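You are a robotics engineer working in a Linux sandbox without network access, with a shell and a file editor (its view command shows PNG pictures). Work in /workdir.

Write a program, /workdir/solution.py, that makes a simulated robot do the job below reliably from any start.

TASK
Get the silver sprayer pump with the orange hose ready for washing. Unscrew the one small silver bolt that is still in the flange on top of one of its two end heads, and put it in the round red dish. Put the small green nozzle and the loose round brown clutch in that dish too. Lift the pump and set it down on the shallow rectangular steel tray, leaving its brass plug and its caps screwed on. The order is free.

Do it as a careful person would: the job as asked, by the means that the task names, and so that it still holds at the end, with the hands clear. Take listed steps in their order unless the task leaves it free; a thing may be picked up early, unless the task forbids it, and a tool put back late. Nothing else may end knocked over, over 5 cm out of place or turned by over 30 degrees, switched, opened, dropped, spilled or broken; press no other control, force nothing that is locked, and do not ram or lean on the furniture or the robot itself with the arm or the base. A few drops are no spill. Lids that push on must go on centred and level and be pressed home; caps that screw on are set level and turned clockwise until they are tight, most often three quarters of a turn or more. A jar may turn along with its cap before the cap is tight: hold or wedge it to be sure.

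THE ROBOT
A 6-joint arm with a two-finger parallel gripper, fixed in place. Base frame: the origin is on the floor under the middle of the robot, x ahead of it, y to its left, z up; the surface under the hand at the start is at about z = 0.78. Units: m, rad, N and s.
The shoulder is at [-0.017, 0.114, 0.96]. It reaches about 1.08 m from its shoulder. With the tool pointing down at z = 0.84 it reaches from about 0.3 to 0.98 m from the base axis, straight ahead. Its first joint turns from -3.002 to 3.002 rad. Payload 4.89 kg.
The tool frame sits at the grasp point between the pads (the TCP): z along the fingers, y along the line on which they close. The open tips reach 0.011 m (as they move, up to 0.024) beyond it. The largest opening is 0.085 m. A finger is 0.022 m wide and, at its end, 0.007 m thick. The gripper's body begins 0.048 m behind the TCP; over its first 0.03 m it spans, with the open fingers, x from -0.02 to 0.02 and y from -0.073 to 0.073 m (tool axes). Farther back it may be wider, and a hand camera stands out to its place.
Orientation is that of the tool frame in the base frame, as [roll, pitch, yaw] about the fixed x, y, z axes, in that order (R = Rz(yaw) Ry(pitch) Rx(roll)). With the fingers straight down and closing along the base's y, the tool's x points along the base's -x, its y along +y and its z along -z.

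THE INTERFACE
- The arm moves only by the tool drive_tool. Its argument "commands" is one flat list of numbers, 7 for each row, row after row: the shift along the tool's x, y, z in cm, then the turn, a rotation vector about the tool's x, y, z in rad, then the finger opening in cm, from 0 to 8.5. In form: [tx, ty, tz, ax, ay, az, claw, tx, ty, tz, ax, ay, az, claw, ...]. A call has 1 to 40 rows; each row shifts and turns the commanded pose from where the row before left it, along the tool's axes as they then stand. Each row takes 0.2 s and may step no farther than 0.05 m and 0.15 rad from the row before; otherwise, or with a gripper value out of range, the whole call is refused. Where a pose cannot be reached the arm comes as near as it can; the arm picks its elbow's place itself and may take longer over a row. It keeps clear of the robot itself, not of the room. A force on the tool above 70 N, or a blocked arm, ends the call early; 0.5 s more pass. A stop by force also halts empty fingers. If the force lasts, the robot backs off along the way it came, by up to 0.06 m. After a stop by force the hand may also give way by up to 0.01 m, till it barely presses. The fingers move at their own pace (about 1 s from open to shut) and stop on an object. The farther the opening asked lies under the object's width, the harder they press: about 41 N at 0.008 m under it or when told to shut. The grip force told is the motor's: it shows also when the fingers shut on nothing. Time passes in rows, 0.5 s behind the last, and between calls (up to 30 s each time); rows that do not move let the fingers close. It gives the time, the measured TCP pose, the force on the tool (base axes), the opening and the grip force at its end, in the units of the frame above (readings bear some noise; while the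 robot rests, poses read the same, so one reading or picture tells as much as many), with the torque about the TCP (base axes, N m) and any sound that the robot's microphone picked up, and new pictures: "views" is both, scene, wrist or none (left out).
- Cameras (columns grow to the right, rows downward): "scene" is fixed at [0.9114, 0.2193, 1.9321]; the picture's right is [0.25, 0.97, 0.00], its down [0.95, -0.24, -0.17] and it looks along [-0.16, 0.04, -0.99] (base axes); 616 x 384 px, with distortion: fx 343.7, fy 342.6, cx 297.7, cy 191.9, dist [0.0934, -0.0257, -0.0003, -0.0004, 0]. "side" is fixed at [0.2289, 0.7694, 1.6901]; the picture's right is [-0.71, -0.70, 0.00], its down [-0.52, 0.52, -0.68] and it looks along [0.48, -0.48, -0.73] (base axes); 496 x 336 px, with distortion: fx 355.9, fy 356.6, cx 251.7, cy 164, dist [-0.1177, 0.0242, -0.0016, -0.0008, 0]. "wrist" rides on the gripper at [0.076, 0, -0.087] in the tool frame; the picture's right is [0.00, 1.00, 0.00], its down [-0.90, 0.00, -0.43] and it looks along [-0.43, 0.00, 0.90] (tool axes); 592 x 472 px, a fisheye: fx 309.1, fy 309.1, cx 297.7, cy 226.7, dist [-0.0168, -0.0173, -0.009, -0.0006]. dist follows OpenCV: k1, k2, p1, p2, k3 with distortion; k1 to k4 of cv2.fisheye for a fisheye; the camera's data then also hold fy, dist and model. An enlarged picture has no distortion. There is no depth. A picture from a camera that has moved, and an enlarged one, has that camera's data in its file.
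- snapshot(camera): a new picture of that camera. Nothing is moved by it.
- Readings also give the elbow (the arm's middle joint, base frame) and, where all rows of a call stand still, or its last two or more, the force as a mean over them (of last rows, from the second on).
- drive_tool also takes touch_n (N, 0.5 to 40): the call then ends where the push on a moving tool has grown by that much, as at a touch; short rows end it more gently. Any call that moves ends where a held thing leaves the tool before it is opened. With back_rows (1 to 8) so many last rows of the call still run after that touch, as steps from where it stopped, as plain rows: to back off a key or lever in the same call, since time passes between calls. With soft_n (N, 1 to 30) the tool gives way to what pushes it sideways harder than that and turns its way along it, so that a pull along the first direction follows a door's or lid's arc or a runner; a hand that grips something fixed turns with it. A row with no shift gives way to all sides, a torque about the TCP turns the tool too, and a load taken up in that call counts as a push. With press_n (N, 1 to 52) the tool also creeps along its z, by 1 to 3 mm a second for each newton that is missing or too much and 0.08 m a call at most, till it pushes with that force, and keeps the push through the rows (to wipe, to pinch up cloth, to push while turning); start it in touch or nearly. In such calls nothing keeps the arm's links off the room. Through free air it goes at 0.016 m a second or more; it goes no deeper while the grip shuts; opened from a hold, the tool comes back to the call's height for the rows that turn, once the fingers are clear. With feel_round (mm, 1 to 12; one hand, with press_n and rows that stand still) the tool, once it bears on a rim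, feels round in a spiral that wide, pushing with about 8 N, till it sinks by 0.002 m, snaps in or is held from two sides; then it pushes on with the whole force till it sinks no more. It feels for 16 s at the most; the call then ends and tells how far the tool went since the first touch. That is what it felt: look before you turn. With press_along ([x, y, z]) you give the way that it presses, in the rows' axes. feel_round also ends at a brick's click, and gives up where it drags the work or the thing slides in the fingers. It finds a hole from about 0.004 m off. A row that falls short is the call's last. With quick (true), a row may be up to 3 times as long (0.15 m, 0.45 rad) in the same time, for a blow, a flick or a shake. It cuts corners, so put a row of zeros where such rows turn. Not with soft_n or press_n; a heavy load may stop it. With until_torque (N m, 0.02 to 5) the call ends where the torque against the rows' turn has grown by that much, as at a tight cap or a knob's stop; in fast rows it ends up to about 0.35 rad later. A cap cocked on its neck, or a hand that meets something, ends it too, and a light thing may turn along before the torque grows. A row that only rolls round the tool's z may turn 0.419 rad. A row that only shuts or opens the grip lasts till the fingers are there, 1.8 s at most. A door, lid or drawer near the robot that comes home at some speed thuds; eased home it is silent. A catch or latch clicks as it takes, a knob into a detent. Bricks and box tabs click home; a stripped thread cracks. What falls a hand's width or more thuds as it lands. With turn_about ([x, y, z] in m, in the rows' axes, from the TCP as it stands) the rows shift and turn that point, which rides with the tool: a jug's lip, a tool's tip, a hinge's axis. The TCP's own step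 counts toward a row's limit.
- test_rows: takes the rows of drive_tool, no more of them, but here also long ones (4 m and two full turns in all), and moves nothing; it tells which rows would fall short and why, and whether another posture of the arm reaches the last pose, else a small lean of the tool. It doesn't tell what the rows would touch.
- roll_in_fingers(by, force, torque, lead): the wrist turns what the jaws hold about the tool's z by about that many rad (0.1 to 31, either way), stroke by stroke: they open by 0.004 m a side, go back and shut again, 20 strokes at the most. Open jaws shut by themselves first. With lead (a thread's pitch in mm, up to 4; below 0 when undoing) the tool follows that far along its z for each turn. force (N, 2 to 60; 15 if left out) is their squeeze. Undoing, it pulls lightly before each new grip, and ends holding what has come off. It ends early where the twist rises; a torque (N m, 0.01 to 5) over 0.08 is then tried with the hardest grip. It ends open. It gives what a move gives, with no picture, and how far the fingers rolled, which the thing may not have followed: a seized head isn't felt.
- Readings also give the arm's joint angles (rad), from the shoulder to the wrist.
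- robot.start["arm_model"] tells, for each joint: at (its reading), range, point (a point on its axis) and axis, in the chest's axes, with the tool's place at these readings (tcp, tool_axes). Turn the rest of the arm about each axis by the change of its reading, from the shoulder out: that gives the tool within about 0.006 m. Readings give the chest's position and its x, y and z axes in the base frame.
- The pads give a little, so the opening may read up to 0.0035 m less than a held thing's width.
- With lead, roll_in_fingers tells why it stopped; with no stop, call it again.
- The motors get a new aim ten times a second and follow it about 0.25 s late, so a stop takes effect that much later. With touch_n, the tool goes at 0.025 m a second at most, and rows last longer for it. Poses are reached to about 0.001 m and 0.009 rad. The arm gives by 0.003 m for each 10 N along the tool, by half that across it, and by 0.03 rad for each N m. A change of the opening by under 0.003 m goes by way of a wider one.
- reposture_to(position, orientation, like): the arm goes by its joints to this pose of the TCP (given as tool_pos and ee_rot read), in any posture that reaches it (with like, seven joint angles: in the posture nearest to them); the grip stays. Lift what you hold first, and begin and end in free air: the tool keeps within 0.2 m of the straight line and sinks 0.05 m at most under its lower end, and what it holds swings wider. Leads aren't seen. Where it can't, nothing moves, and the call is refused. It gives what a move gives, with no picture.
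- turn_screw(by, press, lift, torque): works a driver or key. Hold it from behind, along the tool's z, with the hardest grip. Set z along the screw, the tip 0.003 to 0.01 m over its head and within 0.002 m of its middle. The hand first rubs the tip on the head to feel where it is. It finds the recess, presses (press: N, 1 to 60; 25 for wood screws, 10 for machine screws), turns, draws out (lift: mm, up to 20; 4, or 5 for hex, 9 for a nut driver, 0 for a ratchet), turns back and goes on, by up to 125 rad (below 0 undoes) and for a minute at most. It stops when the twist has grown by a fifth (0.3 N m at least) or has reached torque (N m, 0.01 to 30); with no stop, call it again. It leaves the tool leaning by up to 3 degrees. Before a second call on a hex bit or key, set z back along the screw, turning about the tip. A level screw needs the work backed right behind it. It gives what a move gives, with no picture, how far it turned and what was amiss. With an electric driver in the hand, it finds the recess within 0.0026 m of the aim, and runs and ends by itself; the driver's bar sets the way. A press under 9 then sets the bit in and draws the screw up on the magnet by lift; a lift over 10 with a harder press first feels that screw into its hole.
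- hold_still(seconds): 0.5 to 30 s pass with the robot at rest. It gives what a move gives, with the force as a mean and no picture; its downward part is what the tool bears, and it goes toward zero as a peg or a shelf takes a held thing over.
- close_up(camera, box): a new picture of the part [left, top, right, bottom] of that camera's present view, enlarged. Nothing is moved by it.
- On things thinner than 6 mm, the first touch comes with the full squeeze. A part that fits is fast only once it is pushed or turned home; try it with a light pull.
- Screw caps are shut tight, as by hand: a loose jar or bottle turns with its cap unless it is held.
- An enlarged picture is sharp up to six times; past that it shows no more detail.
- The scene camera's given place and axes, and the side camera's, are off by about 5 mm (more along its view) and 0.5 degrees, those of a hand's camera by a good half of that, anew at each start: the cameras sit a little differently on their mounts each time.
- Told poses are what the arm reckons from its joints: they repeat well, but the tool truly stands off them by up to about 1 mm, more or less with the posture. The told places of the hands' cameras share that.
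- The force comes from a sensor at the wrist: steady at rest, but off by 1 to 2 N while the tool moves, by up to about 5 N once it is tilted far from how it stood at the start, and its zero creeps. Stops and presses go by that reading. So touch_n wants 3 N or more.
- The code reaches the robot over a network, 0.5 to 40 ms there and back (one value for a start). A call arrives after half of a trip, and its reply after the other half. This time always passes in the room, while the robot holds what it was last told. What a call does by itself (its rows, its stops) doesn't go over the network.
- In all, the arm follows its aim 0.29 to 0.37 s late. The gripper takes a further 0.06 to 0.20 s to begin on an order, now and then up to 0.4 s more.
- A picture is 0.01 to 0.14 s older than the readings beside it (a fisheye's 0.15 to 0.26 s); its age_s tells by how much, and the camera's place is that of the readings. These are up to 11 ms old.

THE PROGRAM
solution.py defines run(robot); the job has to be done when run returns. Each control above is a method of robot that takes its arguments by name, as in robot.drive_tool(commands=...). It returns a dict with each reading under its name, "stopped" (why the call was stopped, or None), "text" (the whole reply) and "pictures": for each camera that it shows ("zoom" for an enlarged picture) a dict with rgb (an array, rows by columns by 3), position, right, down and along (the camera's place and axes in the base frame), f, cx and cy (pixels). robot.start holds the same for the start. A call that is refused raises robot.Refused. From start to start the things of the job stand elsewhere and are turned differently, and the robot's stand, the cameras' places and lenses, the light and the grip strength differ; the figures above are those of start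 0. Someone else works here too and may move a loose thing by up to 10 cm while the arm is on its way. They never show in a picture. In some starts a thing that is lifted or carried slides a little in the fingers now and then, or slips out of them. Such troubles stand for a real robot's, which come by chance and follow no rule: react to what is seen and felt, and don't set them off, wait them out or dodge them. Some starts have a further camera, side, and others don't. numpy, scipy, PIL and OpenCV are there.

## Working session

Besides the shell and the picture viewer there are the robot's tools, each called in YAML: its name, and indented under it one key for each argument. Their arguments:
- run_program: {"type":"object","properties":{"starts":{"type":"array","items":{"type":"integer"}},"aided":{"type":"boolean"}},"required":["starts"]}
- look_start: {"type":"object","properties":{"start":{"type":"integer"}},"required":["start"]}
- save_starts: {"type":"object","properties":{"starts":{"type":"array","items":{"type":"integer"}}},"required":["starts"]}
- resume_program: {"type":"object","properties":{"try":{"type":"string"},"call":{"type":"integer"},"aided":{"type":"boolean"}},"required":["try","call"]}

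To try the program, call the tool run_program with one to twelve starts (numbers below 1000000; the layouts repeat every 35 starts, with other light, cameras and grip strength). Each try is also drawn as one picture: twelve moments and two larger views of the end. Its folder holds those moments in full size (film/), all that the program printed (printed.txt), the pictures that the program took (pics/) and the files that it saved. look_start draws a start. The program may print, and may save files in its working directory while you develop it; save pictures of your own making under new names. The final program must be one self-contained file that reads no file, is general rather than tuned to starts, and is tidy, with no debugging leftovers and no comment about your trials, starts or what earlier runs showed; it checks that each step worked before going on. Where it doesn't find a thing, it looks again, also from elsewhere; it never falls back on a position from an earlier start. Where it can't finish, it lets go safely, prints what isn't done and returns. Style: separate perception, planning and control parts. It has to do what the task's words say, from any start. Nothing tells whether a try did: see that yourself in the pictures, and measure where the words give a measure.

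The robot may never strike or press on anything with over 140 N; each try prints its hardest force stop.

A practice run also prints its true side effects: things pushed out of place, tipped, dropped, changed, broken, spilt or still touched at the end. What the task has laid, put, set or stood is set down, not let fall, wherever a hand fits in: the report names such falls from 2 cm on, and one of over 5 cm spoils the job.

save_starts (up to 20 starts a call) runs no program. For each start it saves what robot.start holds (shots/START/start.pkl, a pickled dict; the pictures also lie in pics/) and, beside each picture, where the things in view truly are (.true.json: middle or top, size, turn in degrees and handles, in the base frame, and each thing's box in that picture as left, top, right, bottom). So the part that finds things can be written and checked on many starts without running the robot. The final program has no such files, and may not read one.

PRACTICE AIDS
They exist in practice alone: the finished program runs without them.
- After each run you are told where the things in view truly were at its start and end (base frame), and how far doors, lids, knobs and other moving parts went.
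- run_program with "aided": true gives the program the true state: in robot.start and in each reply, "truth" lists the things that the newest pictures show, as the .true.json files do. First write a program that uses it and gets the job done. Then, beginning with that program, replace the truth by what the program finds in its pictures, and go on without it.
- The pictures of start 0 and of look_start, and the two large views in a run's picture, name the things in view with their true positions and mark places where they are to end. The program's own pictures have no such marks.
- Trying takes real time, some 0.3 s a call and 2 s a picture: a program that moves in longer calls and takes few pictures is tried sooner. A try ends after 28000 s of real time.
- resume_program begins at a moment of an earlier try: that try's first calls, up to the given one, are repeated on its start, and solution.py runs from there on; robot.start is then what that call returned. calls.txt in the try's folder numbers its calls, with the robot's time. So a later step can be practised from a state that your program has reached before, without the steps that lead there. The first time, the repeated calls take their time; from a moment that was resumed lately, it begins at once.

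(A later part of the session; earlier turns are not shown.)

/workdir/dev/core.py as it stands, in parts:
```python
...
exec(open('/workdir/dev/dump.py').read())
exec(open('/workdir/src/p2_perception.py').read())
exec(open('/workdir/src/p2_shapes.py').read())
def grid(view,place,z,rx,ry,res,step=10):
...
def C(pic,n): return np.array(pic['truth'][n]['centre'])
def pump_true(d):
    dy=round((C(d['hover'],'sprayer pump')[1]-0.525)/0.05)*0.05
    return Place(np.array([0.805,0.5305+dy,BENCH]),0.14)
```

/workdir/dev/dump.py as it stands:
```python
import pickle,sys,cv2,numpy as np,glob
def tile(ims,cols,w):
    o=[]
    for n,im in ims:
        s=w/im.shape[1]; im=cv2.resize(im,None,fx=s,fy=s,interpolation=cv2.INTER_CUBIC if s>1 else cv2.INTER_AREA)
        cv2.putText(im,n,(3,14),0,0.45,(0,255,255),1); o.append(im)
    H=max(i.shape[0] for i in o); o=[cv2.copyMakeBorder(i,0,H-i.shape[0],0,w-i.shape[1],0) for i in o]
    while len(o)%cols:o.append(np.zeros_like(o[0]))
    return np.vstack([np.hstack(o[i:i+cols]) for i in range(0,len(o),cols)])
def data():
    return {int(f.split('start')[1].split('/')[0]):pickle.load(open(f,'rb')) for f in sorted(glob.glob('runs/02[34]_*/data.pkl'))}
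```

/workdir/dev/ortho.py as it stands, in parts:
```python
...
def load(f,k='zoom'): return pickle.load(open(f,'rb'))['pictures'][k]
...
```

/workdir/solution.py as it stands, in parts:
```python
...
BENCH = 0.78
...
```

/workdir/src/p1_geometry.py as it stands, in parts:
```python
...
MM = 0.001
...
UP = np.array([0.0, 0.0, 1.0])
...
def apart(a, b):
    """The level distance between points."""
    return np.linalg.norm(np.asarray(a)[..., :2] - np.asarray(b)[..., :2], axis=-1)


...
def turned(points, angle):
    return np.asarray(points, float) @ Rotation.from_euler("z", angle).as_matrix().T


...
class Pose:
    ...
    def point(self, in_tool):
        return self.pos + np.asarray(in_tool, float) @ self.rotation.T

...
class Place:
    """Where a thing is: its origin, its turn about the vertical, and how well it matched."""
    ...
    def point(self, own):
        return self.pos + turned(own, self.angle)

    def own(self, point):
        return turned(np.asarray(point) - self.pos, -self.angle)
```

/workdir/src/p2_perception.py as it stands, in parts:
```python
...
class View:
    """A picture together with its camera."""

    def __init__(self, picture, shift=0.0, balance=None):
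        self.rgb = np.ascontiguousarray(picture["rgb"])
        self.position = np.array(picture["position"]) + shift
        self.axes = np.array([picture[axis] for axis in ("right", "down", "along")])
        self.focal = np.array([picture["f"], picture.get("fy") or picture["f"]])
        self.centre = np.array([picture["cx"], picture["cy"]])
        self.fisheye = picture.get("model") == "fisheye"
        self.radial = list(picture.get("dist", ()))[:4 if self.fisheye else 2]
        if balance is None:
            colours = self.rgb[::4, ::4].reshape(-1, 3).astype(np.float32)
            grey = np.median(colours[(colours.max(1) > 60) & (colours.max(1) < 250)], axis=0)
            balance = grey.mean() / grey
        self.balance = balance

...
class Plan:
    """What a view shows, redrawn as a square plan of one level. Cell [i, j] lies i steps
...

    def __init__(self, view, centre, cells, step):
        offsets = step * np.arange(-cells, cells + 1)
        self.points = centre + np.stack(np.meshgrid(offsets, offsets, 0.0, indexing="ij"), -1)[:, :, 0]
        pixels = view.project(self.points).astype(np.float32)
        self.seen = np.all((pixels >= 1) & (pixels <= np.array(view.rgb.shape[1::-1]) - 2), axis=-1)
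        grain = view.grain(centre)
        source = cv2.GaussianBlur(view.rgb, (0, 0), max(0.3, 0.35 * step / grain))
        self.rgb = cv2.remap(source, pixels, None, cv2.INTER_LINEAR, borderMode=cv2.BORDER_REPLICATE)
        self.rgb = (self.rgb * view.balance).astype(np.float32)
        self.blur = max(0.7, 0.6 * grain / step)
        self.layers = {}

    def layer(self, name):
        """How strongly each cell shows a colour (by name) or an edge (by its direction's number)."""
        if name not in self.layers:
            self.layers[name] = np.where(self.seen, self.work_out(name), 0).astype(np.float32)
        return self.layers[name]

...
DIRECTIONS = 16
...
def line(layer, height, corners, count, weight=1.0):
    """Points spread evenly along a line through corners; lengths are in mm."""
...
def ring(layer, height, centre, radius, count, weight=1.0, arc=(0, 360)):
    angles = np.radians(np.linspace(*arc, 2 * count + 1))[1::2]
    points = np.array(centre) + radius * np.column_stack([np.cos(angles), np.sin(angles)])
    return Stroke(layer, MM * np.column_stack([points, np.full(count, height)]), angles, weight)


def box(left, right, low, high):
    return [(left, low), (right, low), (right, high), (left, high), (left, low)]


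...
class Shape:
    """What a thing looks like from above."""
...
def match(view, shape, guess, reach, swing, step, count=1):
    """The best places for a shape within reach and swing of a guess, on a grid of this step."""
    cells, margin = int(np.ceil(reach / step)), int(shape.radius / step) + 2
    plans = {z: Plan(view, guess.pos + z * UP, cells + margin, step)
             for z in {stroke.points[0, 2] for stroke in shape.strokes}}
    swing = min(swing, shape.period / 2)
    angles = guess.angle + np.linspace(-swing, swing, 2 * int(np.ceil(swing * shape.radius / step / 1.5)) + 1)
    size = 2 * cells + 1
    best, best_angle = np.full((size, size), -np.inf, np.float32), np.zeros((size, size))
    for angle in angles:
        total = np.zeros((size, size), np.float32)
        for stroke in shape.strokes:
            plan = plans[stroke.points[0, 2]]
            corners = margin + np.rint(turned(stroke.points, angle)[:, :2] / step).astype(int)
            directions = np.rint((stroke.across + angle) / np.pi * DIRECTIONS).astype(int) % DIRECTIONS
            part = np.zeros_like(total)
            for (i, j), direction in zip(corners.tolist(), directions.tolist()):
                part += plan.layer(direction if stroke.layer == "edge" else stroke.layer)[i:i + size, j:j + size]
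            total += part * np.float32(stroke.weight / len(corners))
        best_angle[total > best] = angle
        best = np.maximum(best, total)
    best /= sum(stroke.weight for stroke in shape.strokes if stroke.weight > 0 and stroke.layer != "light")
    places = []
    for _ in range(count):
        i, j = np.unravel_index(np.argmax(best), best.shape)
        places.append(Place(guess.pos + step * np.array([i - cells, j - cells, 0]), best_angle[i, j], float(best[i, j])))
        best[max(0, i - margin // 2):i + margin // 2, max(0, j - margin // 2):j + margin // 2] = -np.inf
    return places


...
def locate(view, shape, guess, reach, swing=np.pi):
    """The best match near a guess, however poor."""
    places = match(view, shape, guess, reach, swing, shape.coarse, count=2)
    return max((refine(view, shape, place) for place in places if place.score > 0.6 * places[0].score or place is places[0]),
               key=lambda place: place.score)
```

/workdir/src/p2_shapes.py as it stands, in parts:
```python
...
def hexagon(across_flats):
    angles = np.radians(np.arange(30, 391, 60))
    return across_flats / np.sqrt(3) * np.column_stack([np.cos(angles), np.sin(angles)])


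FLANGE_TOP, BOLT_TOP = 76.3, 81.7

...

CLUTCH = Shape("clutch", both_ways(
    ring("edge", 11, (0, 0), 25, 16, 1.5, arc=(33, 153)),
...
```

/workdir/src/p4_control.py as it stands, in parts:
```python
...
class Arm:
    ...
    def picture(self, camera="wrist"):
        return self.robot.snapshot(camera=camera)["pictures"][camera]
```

View /workdir/v/a.png

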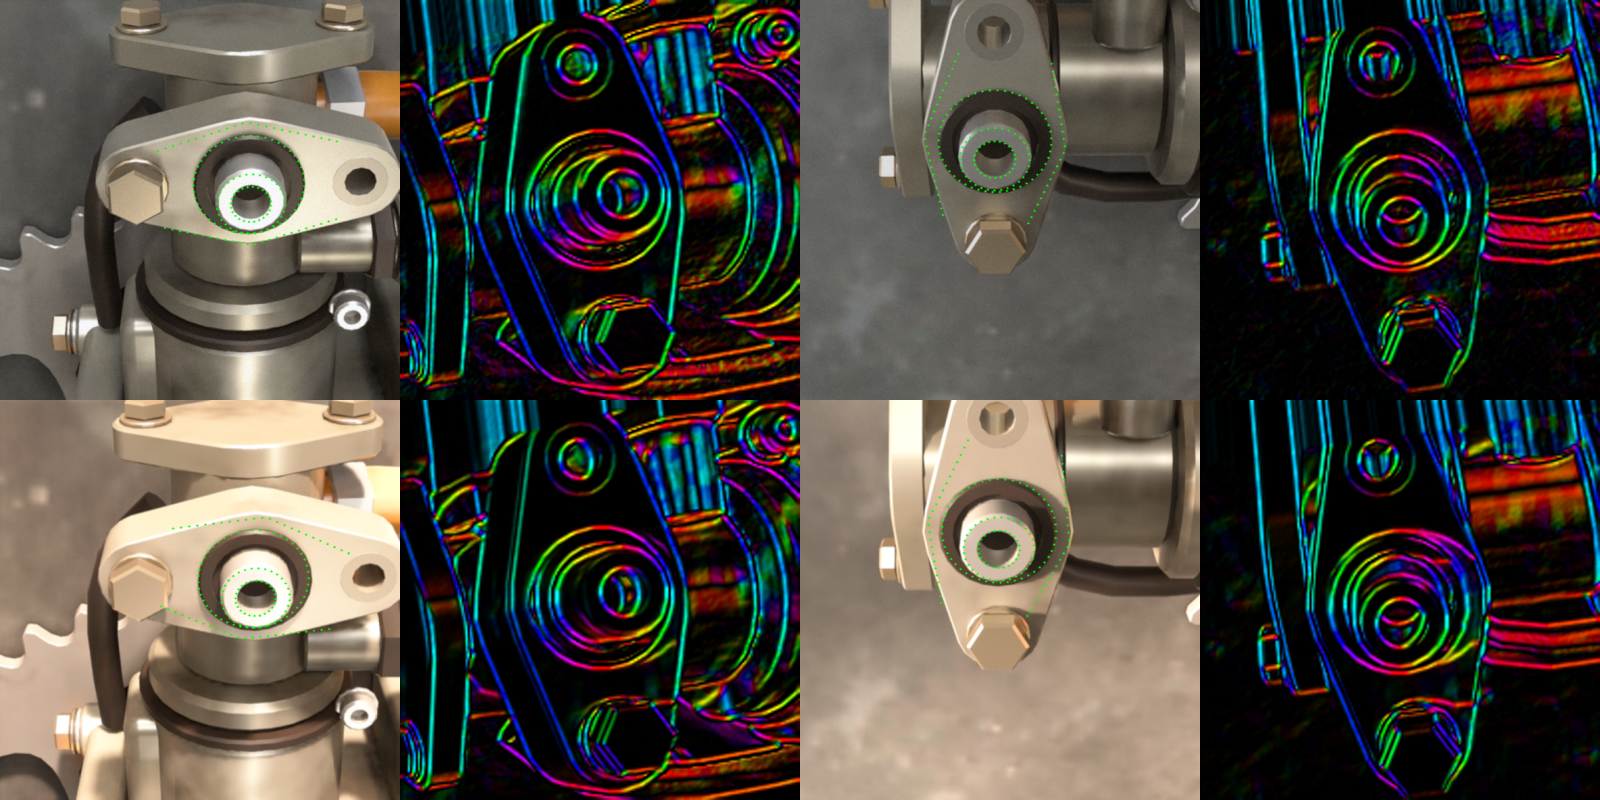

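```bash
cd /workdir && python - <<'E'
import re
s=open('src/p2_perception.py').read()
s=s.replace("def __init__(self, view, centre, cells, step):","def __init__(self, view, centre, cells, step, blur=0.0):")
s=s.replace("self.blur = max(0.7, 0.6 * grain / step)","self.blur = max(0.7, 0.6 * grain / step, blur / step)")
s=s.replace("cells + margin, step)\n","cells + margin, step, 1.5 * shape.fine)\n")
open('src/p2_perception.py','w').write(s)
E
python - <<'E'
exec(open('/workdir/dev/core.py').read())
D=data()
np.set_printoptions(precision=2,suppress=True,linewidth=200)
def S(*st,period=0.0): return Shape('x',list(st),0.5*MM,0.1*MM,period)
for name,z,c,rs in [('gasket',76.3,0,[10,10.2,10.4,10.6]),('spig',83.3,0,[5.6,5.8,6.0,6.2,6.4]),('bore',83.3,0,[3.4,3.6,3.8]),('hole',76.3,-21,[2.8,3.0,3.2]),('hex',81.7,21,[9.4,9.7,10,10.3])]:
  for r in rs:
    o=[]
    for s in (0,2,14,28,9):
      d=D[s];P=pump_true(d); Q=Place(P.point([0,-0.1216,0]),P.angle)
      for k in (3,4,5):
        v=View(d[f'bolt{k}_z0'])
        if (s,k) not in globals().setdefault('G',{}): G[s,k]=locate(v,S(ring('edge',76.3,(0,0),10.3,64),ring('edge',83.3,(0,0),3.6,24,0.5)),Q,0.005)
        g=Place(G[s,k].pos,Q.angle)
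        sh=S(line('edge',z,hexagon(r),60),period=np.pi/3) if name=='hex' else S(ring('edge',z,(0,0),r,48))
        p,=match(v,sh,Place(g.point([c*MM,0,0]),g.angle),0.001,0,0.0001)
        o.append([*g.own(p.pos)[:2]*1000,p.score])
    o=np.array(o).reshape(-1,3,3); print(name,r,np.median(o,0).ravel())
E
```

```text
gasket 10 [-0.    0.41  0.52  0.61  0.02  0.44 -0.1  -0.69  0.64]
gasket 10.2 [0.   0.   0.51 0.32 0.11 0.49 0.   0.   0.59]
gasket 10.4 [-0.03  0.04  0.76  0.1  -0.01  0.71 -0.03 -0.2   0.71]
gasket 10.6 [-0.18 -0.03  0.54  0.15  0.28  0.45  0.27 -0.23  0.51]
spig 5.6 [ 0.01 -0.3   0.42  0.14 -0.34  0.32 -0.01 -0.09  0.43]
spig 5.8 [ 0.03 -0.5   0.73 -0.01 -0.1   0.42  0.03  0.2   0.82]
spig 6.0 [ 0.21 -0.64  0.52 -0.26  0.21  0.44  0.    0.32  0.53]
spig 6.2 [ 0.1  -0.92  0.64 -0.64 -0.21  0.48  0.14  0.69  0.57]
spig 6.4 [ 0.04 -0.52  0.53 -0.61 -0.03  0.77 -0.    0.51  0.43]
bore 3.4 [ 0.03 -0.5   0.86 -0.21 -0.07  0.73  0.04  0.3   0.9 ]
bore 3.6 [-0.03 -0.28  0.48 -0.2   0.03  0.49 -0.04  0.41  0.43]
bore 3.8 [-0.04 -0.11  0.3   0.11  0.1   0.29  0.17  0.43  0.29]
hole 2.8 [-20.69  -0.22   0.81 -20.91  -0.09   0.54 -20.68   0.16   0.79]
hole 3.0 [-20.67  -0.1    0.55 -20.9   -0.01   0.45 -20.68   0.16   0.56]
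hole 3.2 [-20.86  -0.44   0.32 -20.7   -0.04   0.28 -20.44   0.03   0.31]
hex 9.4 [20.62 -0.71  0.53 20.24 -0.16  0.36 20.45  0.52  0.57]
hex 9.7 [20.78 -0.72  0.61 20.33 -0.06  0.4  20.62  0.72  0.61]
hex 10 [20.69 -0.57  0.56 20.21  0.11  0.39 20.66  0.65  0.5 ]
hex 10.3 [20.96 -0.65  0.39 20.58  0.08  0.33 20.33  0.3   0.39]
```

```bash
cd /workdir && python - <<'E'
s=open('src/p2_shapes.py').read()
a=s.index('FLANGE_TOP, BOLT_TOP'); b=s.index('CLUTCH = Shape')
s=s[:a]+'''PORT = Shape("port", [
    ring("edge", 77.4, (0, 0), 10.4, 48, 2),
    ring("edge", 83.7, (0, 0), 5.8, 32),
    ring("edge", 83.7, (0, 0), 3.4, 24),
], coarse=0.6 * MM, fine=0.1 * MM, period=0.0)

HEX_HEAD = Shape("bolt head", [line("edge", 81.6, hexagon(9.7), 60)],
                 coarse=0.25 * MM, fine=0.1 * MM, period=np.pi / 3)

EMPTY_HOLE = Shape("empty hole", [ring("edge", 77.1, (0, 0), 2.8, 24)],
                   coarse=0.25 * MM, fine=0.1 * MM, period=0.0)

'''+s[b:]
open('src/p2_shapes.py','w').write(s)
E
cat >> dev/core.py <<'E'
def calibrated():
    """views with the camera's lateral error removed, and the pump's place from the port"""
    import os
    if os.path.exists('/workdir/dev/cal.pkl'): cal=pickle.load(open('/workdir/dev/cal.pkl','rb'))
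    else: cal={}
    D=data(); out={}
    for s,d in D.items():
        P=pump_true(d); Q=Place(P.point([0,-0.1216,0]),P.angle)
        R=lambda k:Rotation.from_euler('xyz',d[k.split('_')[0]]['tool'][1]).as_matrix()
        if s not in cal:
            p=[locate(View(d[f'bolt{k}_z0']),PORT,Q,0.006).pos for k in (1,2,3,5)]
            mid=np.mean(p,0); e=np.mean([R(f'bolt{k}').T@(mid-q) for k,q in zip((1,2,3,5),p)],0)
            cal[s]=(mid,e)
        mid,e=cal[s]
        V={k:View(d[k],R(k)@e,View(d[k.split('_')[0]]).balance) for k in d}
        out[s]=(V,Place(mid+turned([0,0.1216,0],0.14),0.14),d)
    pickle.dump(cal,open('/workdir/dev/cal.pkl','wb'))
    return out
E
python - <<'E'
exec(open('/workdir/dev/core.py').read())
np.set_printoptions(precision=2,suppress=True,linewidth=200)
K=calibrated()
for s,(m,e) in pickle.load(open('dev/cal.pkl','rb')).items(): print(s,e*1000)
# far port
for s,(V,P,d) in K.items():
    o=[]
    for k,v in (('pump_z0',-0.1216),('pump_z1',0.1216)):
        p=locate(V[k],PORT,Place(P.point([0,v,0])),0.006); o+=[*P.own(p.pos)[:2]*1000,p.score]
    print(s,np.array(o))
ims=[]
for k in ('hover','pump'):
    im=np.mean([grid(V[k],P,0.861,(-135,55),(-140,140),0.25,0) for V,P,d in K.values()],0).astype(np.uint8)
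    V,P,d=K[0]; g=grid(V[k],P,0.861,(-135,55),(-140,140),0.25).astype(int)-grid(V[k],P,0.861,(-135,55),(-140,140),0.25,0)
    ims.append((k,np.clip(im+g,0,255).astype(np.uint8)))
cv2.imwrite('v/a.png',tile(ims,2,760))
E
```

```text
0 [-0.48  0.61 -0.  ]
1 [ 1.24 -0.39  0.  ]
14 [ 0.24  1.88 -0.  ]
17 [-3.9   1.8   0.01]
2 [-3.07  0.8   0.01]
20 [-1.41  0.12 -0.  ]
28 [-0.62  0.1   0.  ]
9 [-0.15  0.29 -0.  ]
0 [   1.22 -120.56    0.72   -0.01  119.08    0.58]
1 [   1.39 -118.62    0.69   -0.59  117.44    0.59]
14 [   1.38 -119.37    0.72    0.41  118.51    0.66]
17 [  -0.02 -119.28    0.75    0.21  118.78    0.66]
2 [  -0.51 -120.22    0.72   -0.08  119.33    0.66]
20 [  -0.03 -122.54    0.66    0.1   120.62    0.56]
28 [  -0.44 -120.43    0.8     0.49  120.06    0.62]
9 [   0.01 -117.97    0.7     1.26  118.39    0.64]
```

View /workdir/v/a.png

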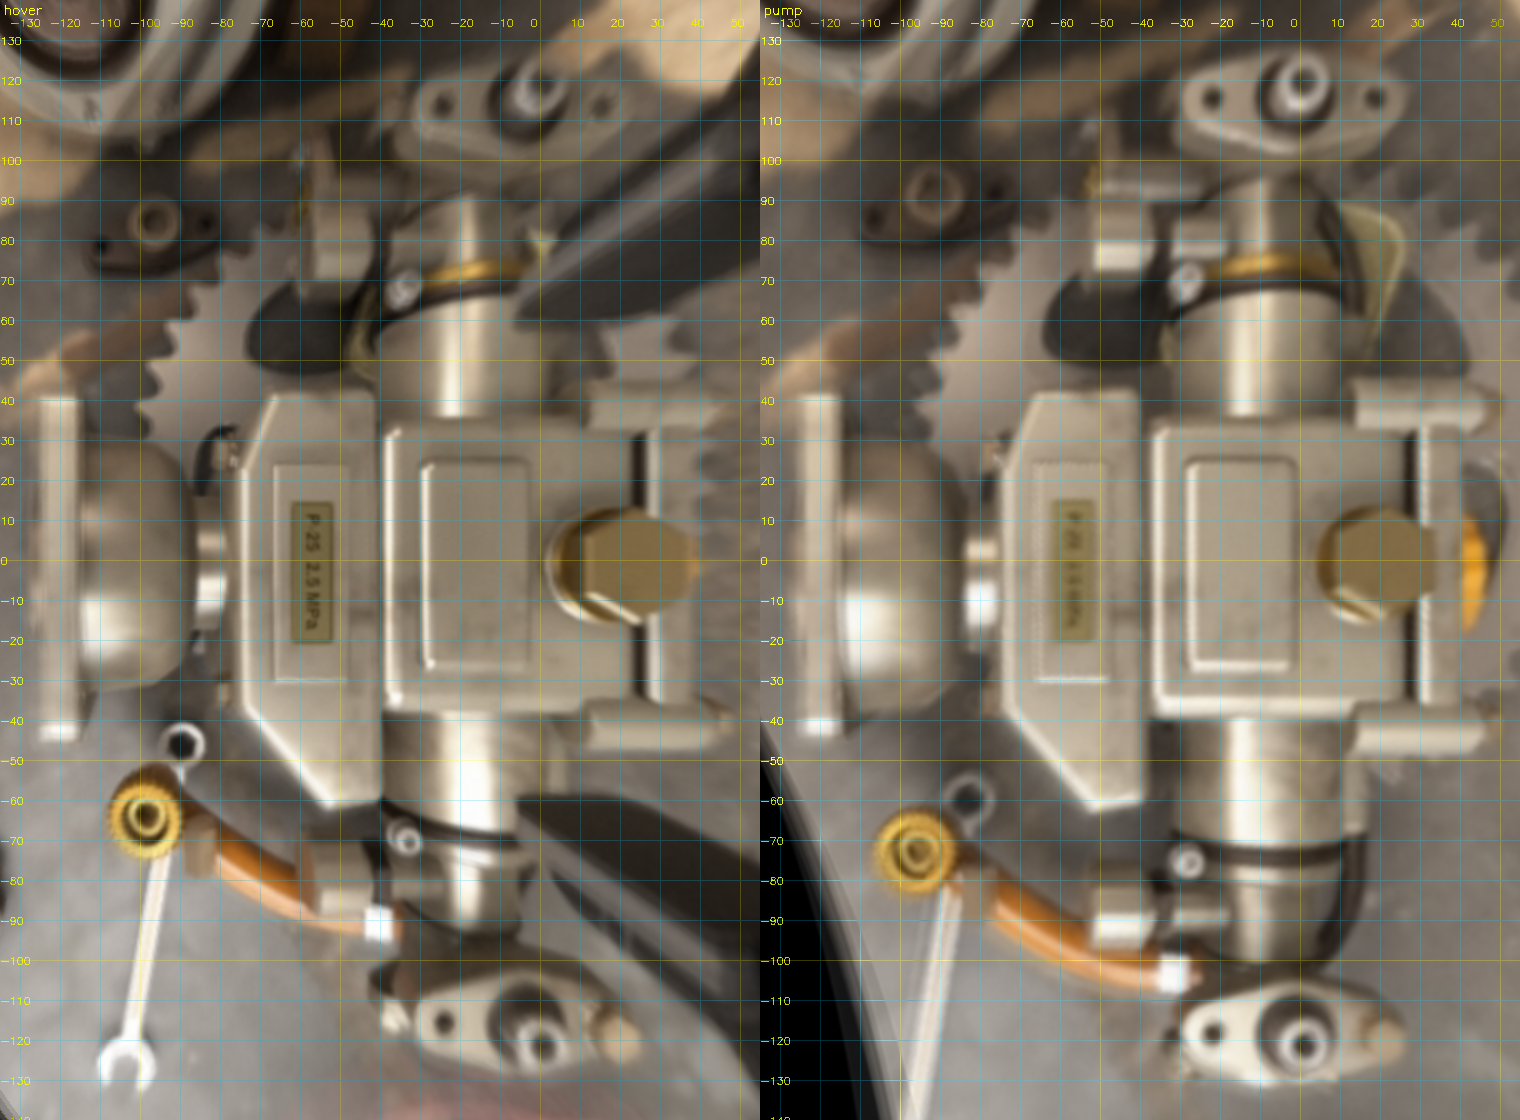

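```bash
cd /workdir && cat > dev/ba.py <<'E'
exec(open('/workdir/dev/core.py').read())
np.set_printoptions(precision=2,suppress=True,linewidth=200)
D=data(); OBS=[]
G=Shape('g',[ring("edge", 77.4, (0, 0), 10.4, 48, 2),ring("edge", 83.7, (0, 0), 5.8, 32),ring("edge", 83.7, (0, 0), 3.4, 24)],0.6*MM,0.1*MM,0.0)
for si,(s,d) in enumerate(D.items()):
    P=pump_true(d)
    for k,side in [(f'bolt{i}_z0',-1) for i in range(6)]+[('pump_z0',-1),('pump_z1',1),('hover',-1),('hover',1),('bolt0',-1),('bolt4',-1),('spanner',-1)]:
        v=View(d[k]); p=locate(v,G,Place(P.point([0,side*0.1216,0])),0.008)
        R=Rotation.from_euler('xyz',d[k.split('_')[0]]['tool'][1]).as_matrix()
        OBS.append((si,side,v.position,p.pos+0.080*UP,R,k,p.score))
def res(x,full=False):
    S,dz=x[:2]; r=[]
    for si,side,c,p,R,k,sc in OBS:
        q=x[2+si*9:11+si*9]; P=pump_true(D[list(D)[si]])
        X=Place(P.pos+np.array([q[0],q[1],0])*MM,0.14+q[2]*0.001).point([0,side*S*MM,0.080+dz*MM])
        c2=c+R@q[3:6]*MM; ray=Rotation.from_rotvec(R@q[6:9]*0.001).apply(p-c)
        hit=c2+ray*(X[2]-c2[2])/ray[2]
        r+=list((hit-X)[:2]/MM/(0.3 if '_z' in k else 0.5))
    if full: return np.array(r).reshape(len(D),-1,2)
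    return np.r_[r,(x[2:].reshape(-1,9)/[1,1,2,2,2,2,4,4,4]).ravel()]
o=least_squares(res,np.r_[121,0,np.zeros(9*len(D))],loss='soft_l1')
print(o.x[:2]); print(o.x[2:].reshape(-1,9)); r=res(o.x,True)
for i,ob in enumerate(OBS[:13]): print(ob[5],ob[1],r[:,i].mean(0),r[:,i].std(0),round(ob[6],2))
E
python dev/ba.py
```

```text
[121.1   -2.22]
[[ 0.67 -0.69  0.34  0.43  0.04 -0.47 -5.69  2.63  2.98]
 [-0.41  0.29  0.96  4.87 -1.06 -3.08 -6.21 -3.94  3.98]
 [ 0.    0.03  0.44  1.78  1.15 -2.21 -6.12  3.84  1.91]
 [-0.22  0.68  0.67 -1.78  1.62 -1.58 -0.82 -1.01 -2.11]
 [ 0.2  -1.32  0.07 -1.5   0.69 -0.22  0.19 -2.46 -2.62]
 [ 0.23 -1.04 -0.35 -1.96 -0.01  2.98 -1.5   0.38 -0.7 ]
 [-0.13 -0.25 -0.08  0.2  -0.01  0.73  1.04 -0.42 -3.68]
 [ 0.42 -1.17 -0.86  2.44 -0.31 -3.55 -1.44  1.87 -4.81]]
bolt0_z0 -1 [-0.02  0.41] [0.31 0.56] 0.57
bolt1_z0 -1 [0.31 0.05] [0.37 0.4 ] 0.82
bolt2_z0 -1 [-0.27 -0.18] [0.31 0.16] 0.74
bolt3_z0 -1 [0.03 0.22] [0.32 0.48] 0.73
bolt4_z0 -1 [0.39 0.17] [0.31 0.44] 0.6
bolt5_z0 -1 [-0.13  0.11] [0.29 0.34] 0.8
pump_z0 -1 [0.38 0.32] [0.34 0.21] 0.69
pump_z1 1 [0.04 0.24] [0.29 0.24] 0.6
hover -1 [-0.11 -1.1 ] [0.29 0.24] 0.51
hover 1 [-0.15 -0.53] [0.35 0.23] 0.48
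bolt0 -1 [-0.4   0.12] [0.43 0.3 ] 0.54
bolt4 -1 [-0.13 -0.27] [0.24 0.35] 0.52
spanner -1 [-0.38 -1.  ] [0.36 0.73] 0.5
```

```bash
cd /workdir && cat > dev/ba2.py <<'E'
exec(open('/workdir/dev/ba.py').read().split('def res')[0])
print(D[0]['hover']['truth']['head bolt'])
OB2=[]
for si,(s,d) in enumerate(D.items()):
    c=C(d['clutch'],'loose clutch'); c[2]=BENCH
    for k in ['clutch_z0','survey0','tray','spanner']:
        v=View(d[k]); p=locate(v,CLUTCH,Place(c),0.012)
        R=Rotation.from_euler('xyz',d[k.split('_')[0]]['tool'][1]).as_matrix()
        OB2.append((si,c,v.position,p.pos+0.011*UP,R,k,p.score,p.angle))
print([(o[5],round(o[6],2),round(o[7],2)) for o in OB2[:8]])
def res(x,full=False):
    S,dz,dz2=x[:3]; r=[]
    def hit(c,p,R,q,X):
        c2=c+R@q[3:6]*MM; ray=Rotation.from_rotvec(R@q[6:9]*0.001).apply(p-c)
        return (c2+ray*(X[2]-c2[2])/ray[2]-X)[:2]/MM
    for si,side,c,p,R,k,sc in OBS:
        q=x[3+si*11:14+si*11]; P=pump_true(D[list(D)[si]])
        X=Place(P.pos+np.array([q[0],q[1],0])*MM,0.14+q[2]*0.001).point([0,side*S*MM,0.080+dz*MM])
        r+=list(hit(c,p,R,q,X)/(0.3 if '_z' in k else 0.5))
    for si,X,c,p,R,k,sc,a in OB2:
        q=x[3+si*11:14+si*11]
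        r+=list(hit(c,p,R,q,X+np.array([q[9],q[10],11+dz2])*MM)/(0.4 if '_z' in k else 0.7))
    return np.r_[r,(x[3:].reshape(-1,11)/[1,1,2,2,2,2,4,4,4,.7,.7]).ravel()]
o=least_squares(res,np.r_[121,0,0,np.zeros(11*len(D))],loss='soft_l1')
print(o.x[:3]); print(o.x[3:].reshape(-1,11))
E
python dev/ba2.py
```

```text
{'name': 'head bolt', 'centre': [0.843, 0.413, 0.853], 'size': [0.012, 0.01, 0.017], 'yaw': -82.0, 'tilt': 0, 'foot_top_z': [0.844, 0.861]}
[('clutch_z0', 1.41, np.float64(0.02)), ('survey0', 0.89, np.float64(0.02)), ('tray', 0.85, np.float64(0.02)), ('spanner', 1.25, np.float64(0.0)), ('clutch_z0', 1.37, np.float64(0.0)), ('survey0', 0.97, np.float64(0.0)), ('tray', 0.88, np.float64(0.02)), ('spanner', 1.25, np.float64(0.02))]
[121.06  -2.08  -2.69]
[[ 0.72 -0.72  0.13  0.38  0.2  -0.46 -5.06  2.39  3.59  0.05 -0.83]
 [-0.34  0.26  0.56  5.04 -0.87 -3.13 -5.42 -5.04  4.79 -0.67 -0.13]
 [ 0.02 -0.03  0.43  1.68  1.28 -2.26 -5.4   4.06  2.15 -0.3   0.1 ]
 [-0.19  0.65  0.51 -1.82  1.7  -1.59 -0.46 -1.17 -1.7  -0.5   0.4 ]
 [ 0.21 -1.33  0.13 -1.56  0.67 -0.25  0.07 -2.48 -2.76 -0.08 -0.65]
 [ 0.26 -1.03 -0.63 -1.82 -0.03  2.97 -1.88 -0.68 -0.42 -0.27 -1.17]
 [-0.11 -0.3  -0.22 -0.03  0.16  0.64  1.76  0.54 -2.86  0.04  0.1 ]
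 [ 0.43 -1.19 -0.84  2.36 -0.31 -3.59 -1.55  2.   -4.77  0.05 -0.69]]
```

```bash
cd /workdir && python - <<'E'
s=open('src/p2_perception.py').read()
s=s.replace('''    def __init__(self, picture, shift=0.0, balance=None):
        self.rgb = np.ascontiguousarray(picture["rgb"])
        self.position = np.array(picture["position"]) + shift
        self.axes = np.array([picture[axis] for axis in ("right", "down", "along")])
''','''    def __init__(self, picture, shift=(0, 0, 0), twist=(0, 0, 0), balance=None):
        self.rgb = np.ascontiguousarray(picture["rgb"])
        self.position = np.array(picture["position"]) + shift
        self.axes = Rotation.from_rotvec(twist).apply([picture[axis] for axis in ("right", "down", "along")])
''')
open('src/p2_perception.py','w').write(s)
s=open('dev/core.py').read()
s=s[:s.index('def calibrated')]+'''def calibrated():
    X=pickle.load(open('/workdir/dev/cal.pkl','rb')); D=data(); out={}
    for (s,d),q in zip(D.items(),X):
        R=lambda k:Rotation.from_euler('xyz',d[k.split('_')[0]]['tool'][1]).as_matrix()
        V={k:View(d[k],R(k)@(q[3:6]+[0,0,-2.2])*MM,R(k)@q[6:9]*0.001,View(d[k.split('_')[0]]).balance) for k in d}
        out[s]=(V,Place(pump_true(d).pos+np.array([q[0],q[1],0])*MM,0.14),d)
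    return out
def tune(shape,cases,step=0.5*MM,n=6,dzs=(-4,-2,-1,0,1,2,4),blur=1*MM):
    for si,st in enumerate(shape.strokes):
        best=[]
        c=st.points.mean(0); rad=apart(st.points,c).max(); m=int(rad/step)+n+4
        for dz in dzs:
            tot=0;per=[]
            for v,P in cases:
                cen=P.point(c+[0,0,dz*MM]); pl=Plan(v,cen,m,step,blur)
                g=np.stack(np.meshgrid(np.arange(-n,n+1),np.arange(-n,n+1),0,indexing='ij'),-1)[:,:,0]*step
                pts=turned((st.points-c)[:,None,None]+g,P.angle)/step+m
                dirs=np.rint((st.across+P.angle)/np.pi*DIRECTIONS).astype(int)%DIRECTIONS
                sc=np.mean([cv2.remap(pl.layer(int(k) if st.layer=='edge' else st.layer),p[...,1].astype(np.float32),p[...,0].astype(np.float32),1) for p,k in zip(pts,dirs)],0)
                tot=tot+sc*np.sign(st.weight)
                per.append(sc[n,n])
            tot/=len(cases); i,j=np.unravel_index(np.argmax(tot-0.002*np.hypot(g[...,0],g[...,1])/MM),tot.shape)
            best.append((tot[i,j],dz,(i-n)*step/MM,(j-n)*step/MM))
            if dz==0: now=np.array(per)
        print(si,st.layer,np.round(c*1000),'now %.2f'%now.mean(),'best %.2f dz %g du %.1f dv %.1f'%max(best))
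'''
open('dev/core.py','w').write(s)
E
echo "pickle.dump(o.x[3:].reshape(-1,11),open('dev/cal.pkl','wb'))" >> dev/ba2.py; python dev/ba2.py >/dev/null
cat >> src/p2_shapes.py <<'E'

# The pump's x points away from its clutch drum; its origin is midway between the two ports.
PORTS = MM * np.array([[0, -121.1, 0], [0, 121.1, 0]])
PUMP = Shape("pump", [
    line("edge", 81, [(-36, -33), (-36, 31)], 12),
    line("edge", 80, [(-33, 36), (12, 36)], 9),
    line("edge", 80, [(-33, -37), (12, -37)], 9),
    line("edge", 81, box(-28, -1, -26, 26), 28),
    line("edge", 80, [(-41, -62), (-52, -62), (-74, -36), (-74, 23), (-66, 43), (-41, 43)], 30, 2),
    line("edge", 80, box(-62, -51.5, -20.5, 15.5), 20),
    line("edge", 90, box(-124, -115, -42, 42), 32, 2),
    line("edge", 76, [(29, -30), (29, 30)], 10),
    line("edge", 91, hexagon(22) + (17, 0), 18),
    ring("edge", 77.4, (0, -121.1), 10.4, 14),
    ring("edge", 77.4, (0, 121.1), 10.4, 14),
    line("orange", 45, [(-75, -98), (-60, -110), (-40, -117)], 10),
    ring("orange", 60, (-95, -80), 7, 8),
    ring("warm", 91, (17, 0), 6, 6),
], coarse=4 * MM, fine=0.6 * MM)
E
python - <<'E'
exec(open('/workdir/dev/core.py').read())
K=calibrated()
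cases=[(V[k],P) for s,(V,P,d) in K.items() if s in(0,2,17,20) for k in ('pump','hover','spanner','bolt0','bolt1','bolt2','survey0')]
tune(replace(PUMP,strokes=PUMP.strokes[:11]),cases)
tune(replace(PUMP,strokes=PUMP.strokes[11:]),cases,step=2*MM,dzs=(-30,-20,-10,-5,0,5,10,20))
E
```

```text
0 edge [-36.  -1.  81.] now 0.46 best 0.57 dz -4 du -1.0 dv -3.0
1 edge [-10.  36.  80.] now 0.18 best 0.29 dz -4 du 3.0 dv 2.0
2 edge [-10. -37.  80.] now 0.24 best 0.56 dz -4 du 2.0 dv 3.0
3 edge [-15.   0.  81.] now 0.17 best 0.32 dz -4 du 0.5 dv -0.5
4 edge [-66.  -6.  80.] now 0.22 best 0.45 dz 2 du -2.0 dv 0.0
5 edge [-57.  -2.  80.] now 0.33 best 0.48 dz 4 du -1.5 dv 0.0
6 edge [-120.   -0.   90.] now 0.15 best 0.47 dz 0 du -1.5 dv -1.5
7 edge [29.  0. 76.] now 0.14 best 0.39 dz 0 du 3.0 dv -3.0
8 edge [17. -0. 91.] now 0.28 best 0.28 dz 0 du 0.0 dv 0.0
9 edge [   0. -121.   77.] now 0.58 best 0.58 dz 0 du 0.0 dv 0.0
10 edge [  0. 121.  77.] now 0.31 best 0.32 dz 0 du -0.5 dv -0.5
0 orange [ -58. -109.   45.] now 0.67 best 0.86 dz -5 du 4.0 dv 0.0
1 orange [-95. -80.  60.] now 0.67 best 0.93 dz -10 du -4.0 dv 0.0
2 warm [17. -0. 91.] now 0.84 best 0.89 dz 0 du 2.0 dv -4.0
```

```bash
cd /workdir && python - <<'E'
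exec(open('/workdir/dev/core.py').read())
K=calibrated()
cases=[(V[k],P) for s,(V,P,d) in K.items() if s in(0,2,17,20,9) for k in ('pump','hover','spanner','bolt0','bolt1','bolt2','survey0')]
segs=[(78,(-37,-33),(-37,31)),(77,(-33,38),(12,38)),(77,(-33,-36),(12,-36)),
(78,(-28,-24),(-28,24)),(78,(-1,-24),(-1,24)),(78,(-26,26),(-3,26)),(78,(-26,-26),(-3,-26)),
(82,(-43,-62),(-53,-62)),(82,(-54,-62),(-76,-36)),(82,(-76,-34),(-76,21)),(82,(-76,23),(-68,43)),(82,(-66,43),(-44,43)),(82,(-42,-60),(-42,40)),
(84,(-63.5,-19),(-63.5,14)),(84,(-53,-19),(-53,14)),(84,(-63,-20.5),(-54,-20.5)),(84,(-63,15.5),(-54,15.5)),
(90,(-125.5,-40),(-125.5,40)),(90,(-116.5,-40),(-116.5,40)),(90,(-125,43),(-117,43)),(90,(-125,-43),(-117,-43)),
(76,(32,-30),(32,-14)),(76,(32,14),(32,30)),(76,(27,-30),(27,-14)),(70,(17,-49),(45,-49)),(70,(17,49),(45,49))]
tune(Shape('',[line('edge',z,[a,b],8) for z,a,b in segs]+[ring('edge',91,(17,0),r,18) for r in (10,11,12,13)],1,1),cases,dzs=(-6,-4,-2,0,2,4))
E
```

```text
0 edge [-37.  -1.  78.] now 0.54 best 0.57 dz -2 du 0.0 dv -3.0
1 edge [-10.  38.  77.] now 0.28 best 0.28 dz -2 du 1.0 dv 0.5
2 edge [-10. -36.  77.] now 0.24 best 0.57 dz -2 du 2.0 dv 2.5
3 edge [-28.  -0.  78.] now 0.44 best 0.51 dz -2 du 0.5 dv -2.0
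4 edge [-1. -0. 78.] now 0.19 best 0.44 dz 2 du -2.0 dv 1.0
5 edge [-14.  26.  78.] now 0.20 best 0.31 dz 2 du -2.0 dv -1.0
6 edge [-14. -26.  78.] now 0.23 best 0.47 dz 2 du 0.0 dv 1.5
7 edge [-48. -62.  82.] now 0.39 best 0.50 dz -2 du 0.5 dv -1.0
8 edge [-65. -49.  82.] now 0.39 best 0.58 dz -4 du 0.5 dv -2.0
9 edge [-76.  -6.  82.] now 0.49 best 0.55 dz -6 du 1.0 dv 0.0
10 edge [-72.  33.  82.] now 0.40 best 0.45 dz -2 du -0.5 dv -0.5
11 edge [-55.  43.  82.] now 0.50 best 0.52 dz 0 du -1.0 dv 0.5
12 edge [-42. -10.  82.] now 0.33 best 0.46 dz -4 du 1.0 dv 3.0
13 edge [-64.  -2.  84.] now 0.54 best 0.57 dz 0 du -0.5 dv 0.0
14 edge [-53.  -2.  84.] now 0.50 best 0.51 dz 0 du 0.5 dv 0.0
15 edge [-58. -20.  84.] now 0.53 best 0.55 dz 0 du 0.5 dv 0.0
16 edge [-58.  16.  84.] now 0.50 best 0.50 dz 0 du 0.0 dv 0.0
17 edge [-125.   -0.   90.] now 0.52 best 0.52 dz 0 du 0.0 dv 0.0
18 edge [-117.   -0.   90.] now 0.56 best 0.56 dz 0 du 0.0 dv -0.5
19 edge [-121.   43.   90.] now 0.13 best 0.29 dz 2 du -1.0 dv -3.0
20 edge [-121.  -43.   90.] now 0.12 best 0.33 dz -4 du 0.0 dv -1.5
21 edge [ 32. -22.  76.] now 0.66 best 0.71 dz 2 du -1.5 dv -3.0
22 edge [32. 22. 76.] now 0.37 best 0.44 dz 0 du 0.5 dv 3.0
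23 edge [ 27. -22.  76.] now 0.36 best 0.68 dz 2 du 0.0 dv -3.0
24 edge [ 31. -49.  70.] now 0.24 best 0.41 dz 4 du 1.5 dv -0.5
25 edge [31. 49. 70.] now 0.12 best 0.24 dz -4 du 3.0 dv 2.5
26 edge [17. -0. 91.] now 0.12 best 0.20 dz 0 du 1.5 dv -1.5
27 edge [17. -0. 91.] now 0.21 best 0.24 dz 0 du 1.0 dv -0.5
28 edge [17. -0. 91.] now 0.21 best 0.22 dz 0 du 0.0 dv 0.5
29 edge [17. -0. 91.] now 0.17 best 0.24 dz 0 du -1.0 dv -1.5
```

```bash
cd /workdir && python - <<'E'
s=open('src/p2_shapes.py').read()
s=s[:s.index('PUMP = Shape')]+'''PUMP = Shape("pump", [
    line("edge", 77, [(10, -33.7), (-37, -33.7), (-37, 33.7), (10, 33.7)], 24, 2),
    line("edge", 80, box(-27, -3, -24.7, 24.7), 24),
    line("edge", 80, [(-43, -63), (-52.5, -63), (-75.5, -36), (-75.5, 22), (-68, 43.5), (-43, 43.5)], 30, 2),
    line("edge", 84, box(-64, -52.5, -20.5, 15.5), 20),
    line("edge", 90, [(-125.5, -40), (-125.5, 40)], 12),
    line("edge", 90, [(-116.5, -40), (-116.5, 40)], 12),
    line("edge", 77, [(27, -32), (27, 32)], 10, 0.5),
    line("edge", 90, hexagon(22) + (17, 0), 18, 0.5),
    ring("edge", 77, (0, -121.1), 10.4, 14),
    ring("edge", 77, (0, 121.1), 10.4, 14),
    line("orange", 40, [(-71, -98), (-56, -110), (-36, -117)], 10),
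    ring("orange", 50, (-99, -80), 7, 8, 0.5),
    ring("warm", 90, (17, 0), 6, 6, 0.5),
], coarse=4 * MM, fine=0.6 * MM)
'''
open('src/p2_shapes.py','w').write(s)
E
python - <<'E'
exec(open('/workdir/dev/core.py').read())
K=calibrated();ims=[]
for s in (0,20):
    V,P,d=K[s]; c=C(d['hover'],'10 mm spanner')
    ims.append(('',grid(V['spanner_z0'],Place(c,np.radians(-92)),0.785,(-80,80),(-20,20),0.1,5)))
t=[]
for s in (0,20,17):
    V,P,d=K[s]; t.append(('',grid(V['tray'],Place(C(d['tray'],'steel parts tray'),np.pi/2),0.802,(-105,105),(-80,80),0.39)))
cv2.imwrite('v/a.png',np.vstack([tile(ims,1,1599),tile(t,3,533)]))
print(d['hover']['truth']['10 mm spanner'])
E
```

```text
{'name': '10 mm spanner', 'centre': [0.729, 0.332, 0.783], 'size': [0.148, 0.023, 0.006], 'yaw': -92.0, 'tilt': 0, 'foot_top_z': [0.78, 0.786]}
```

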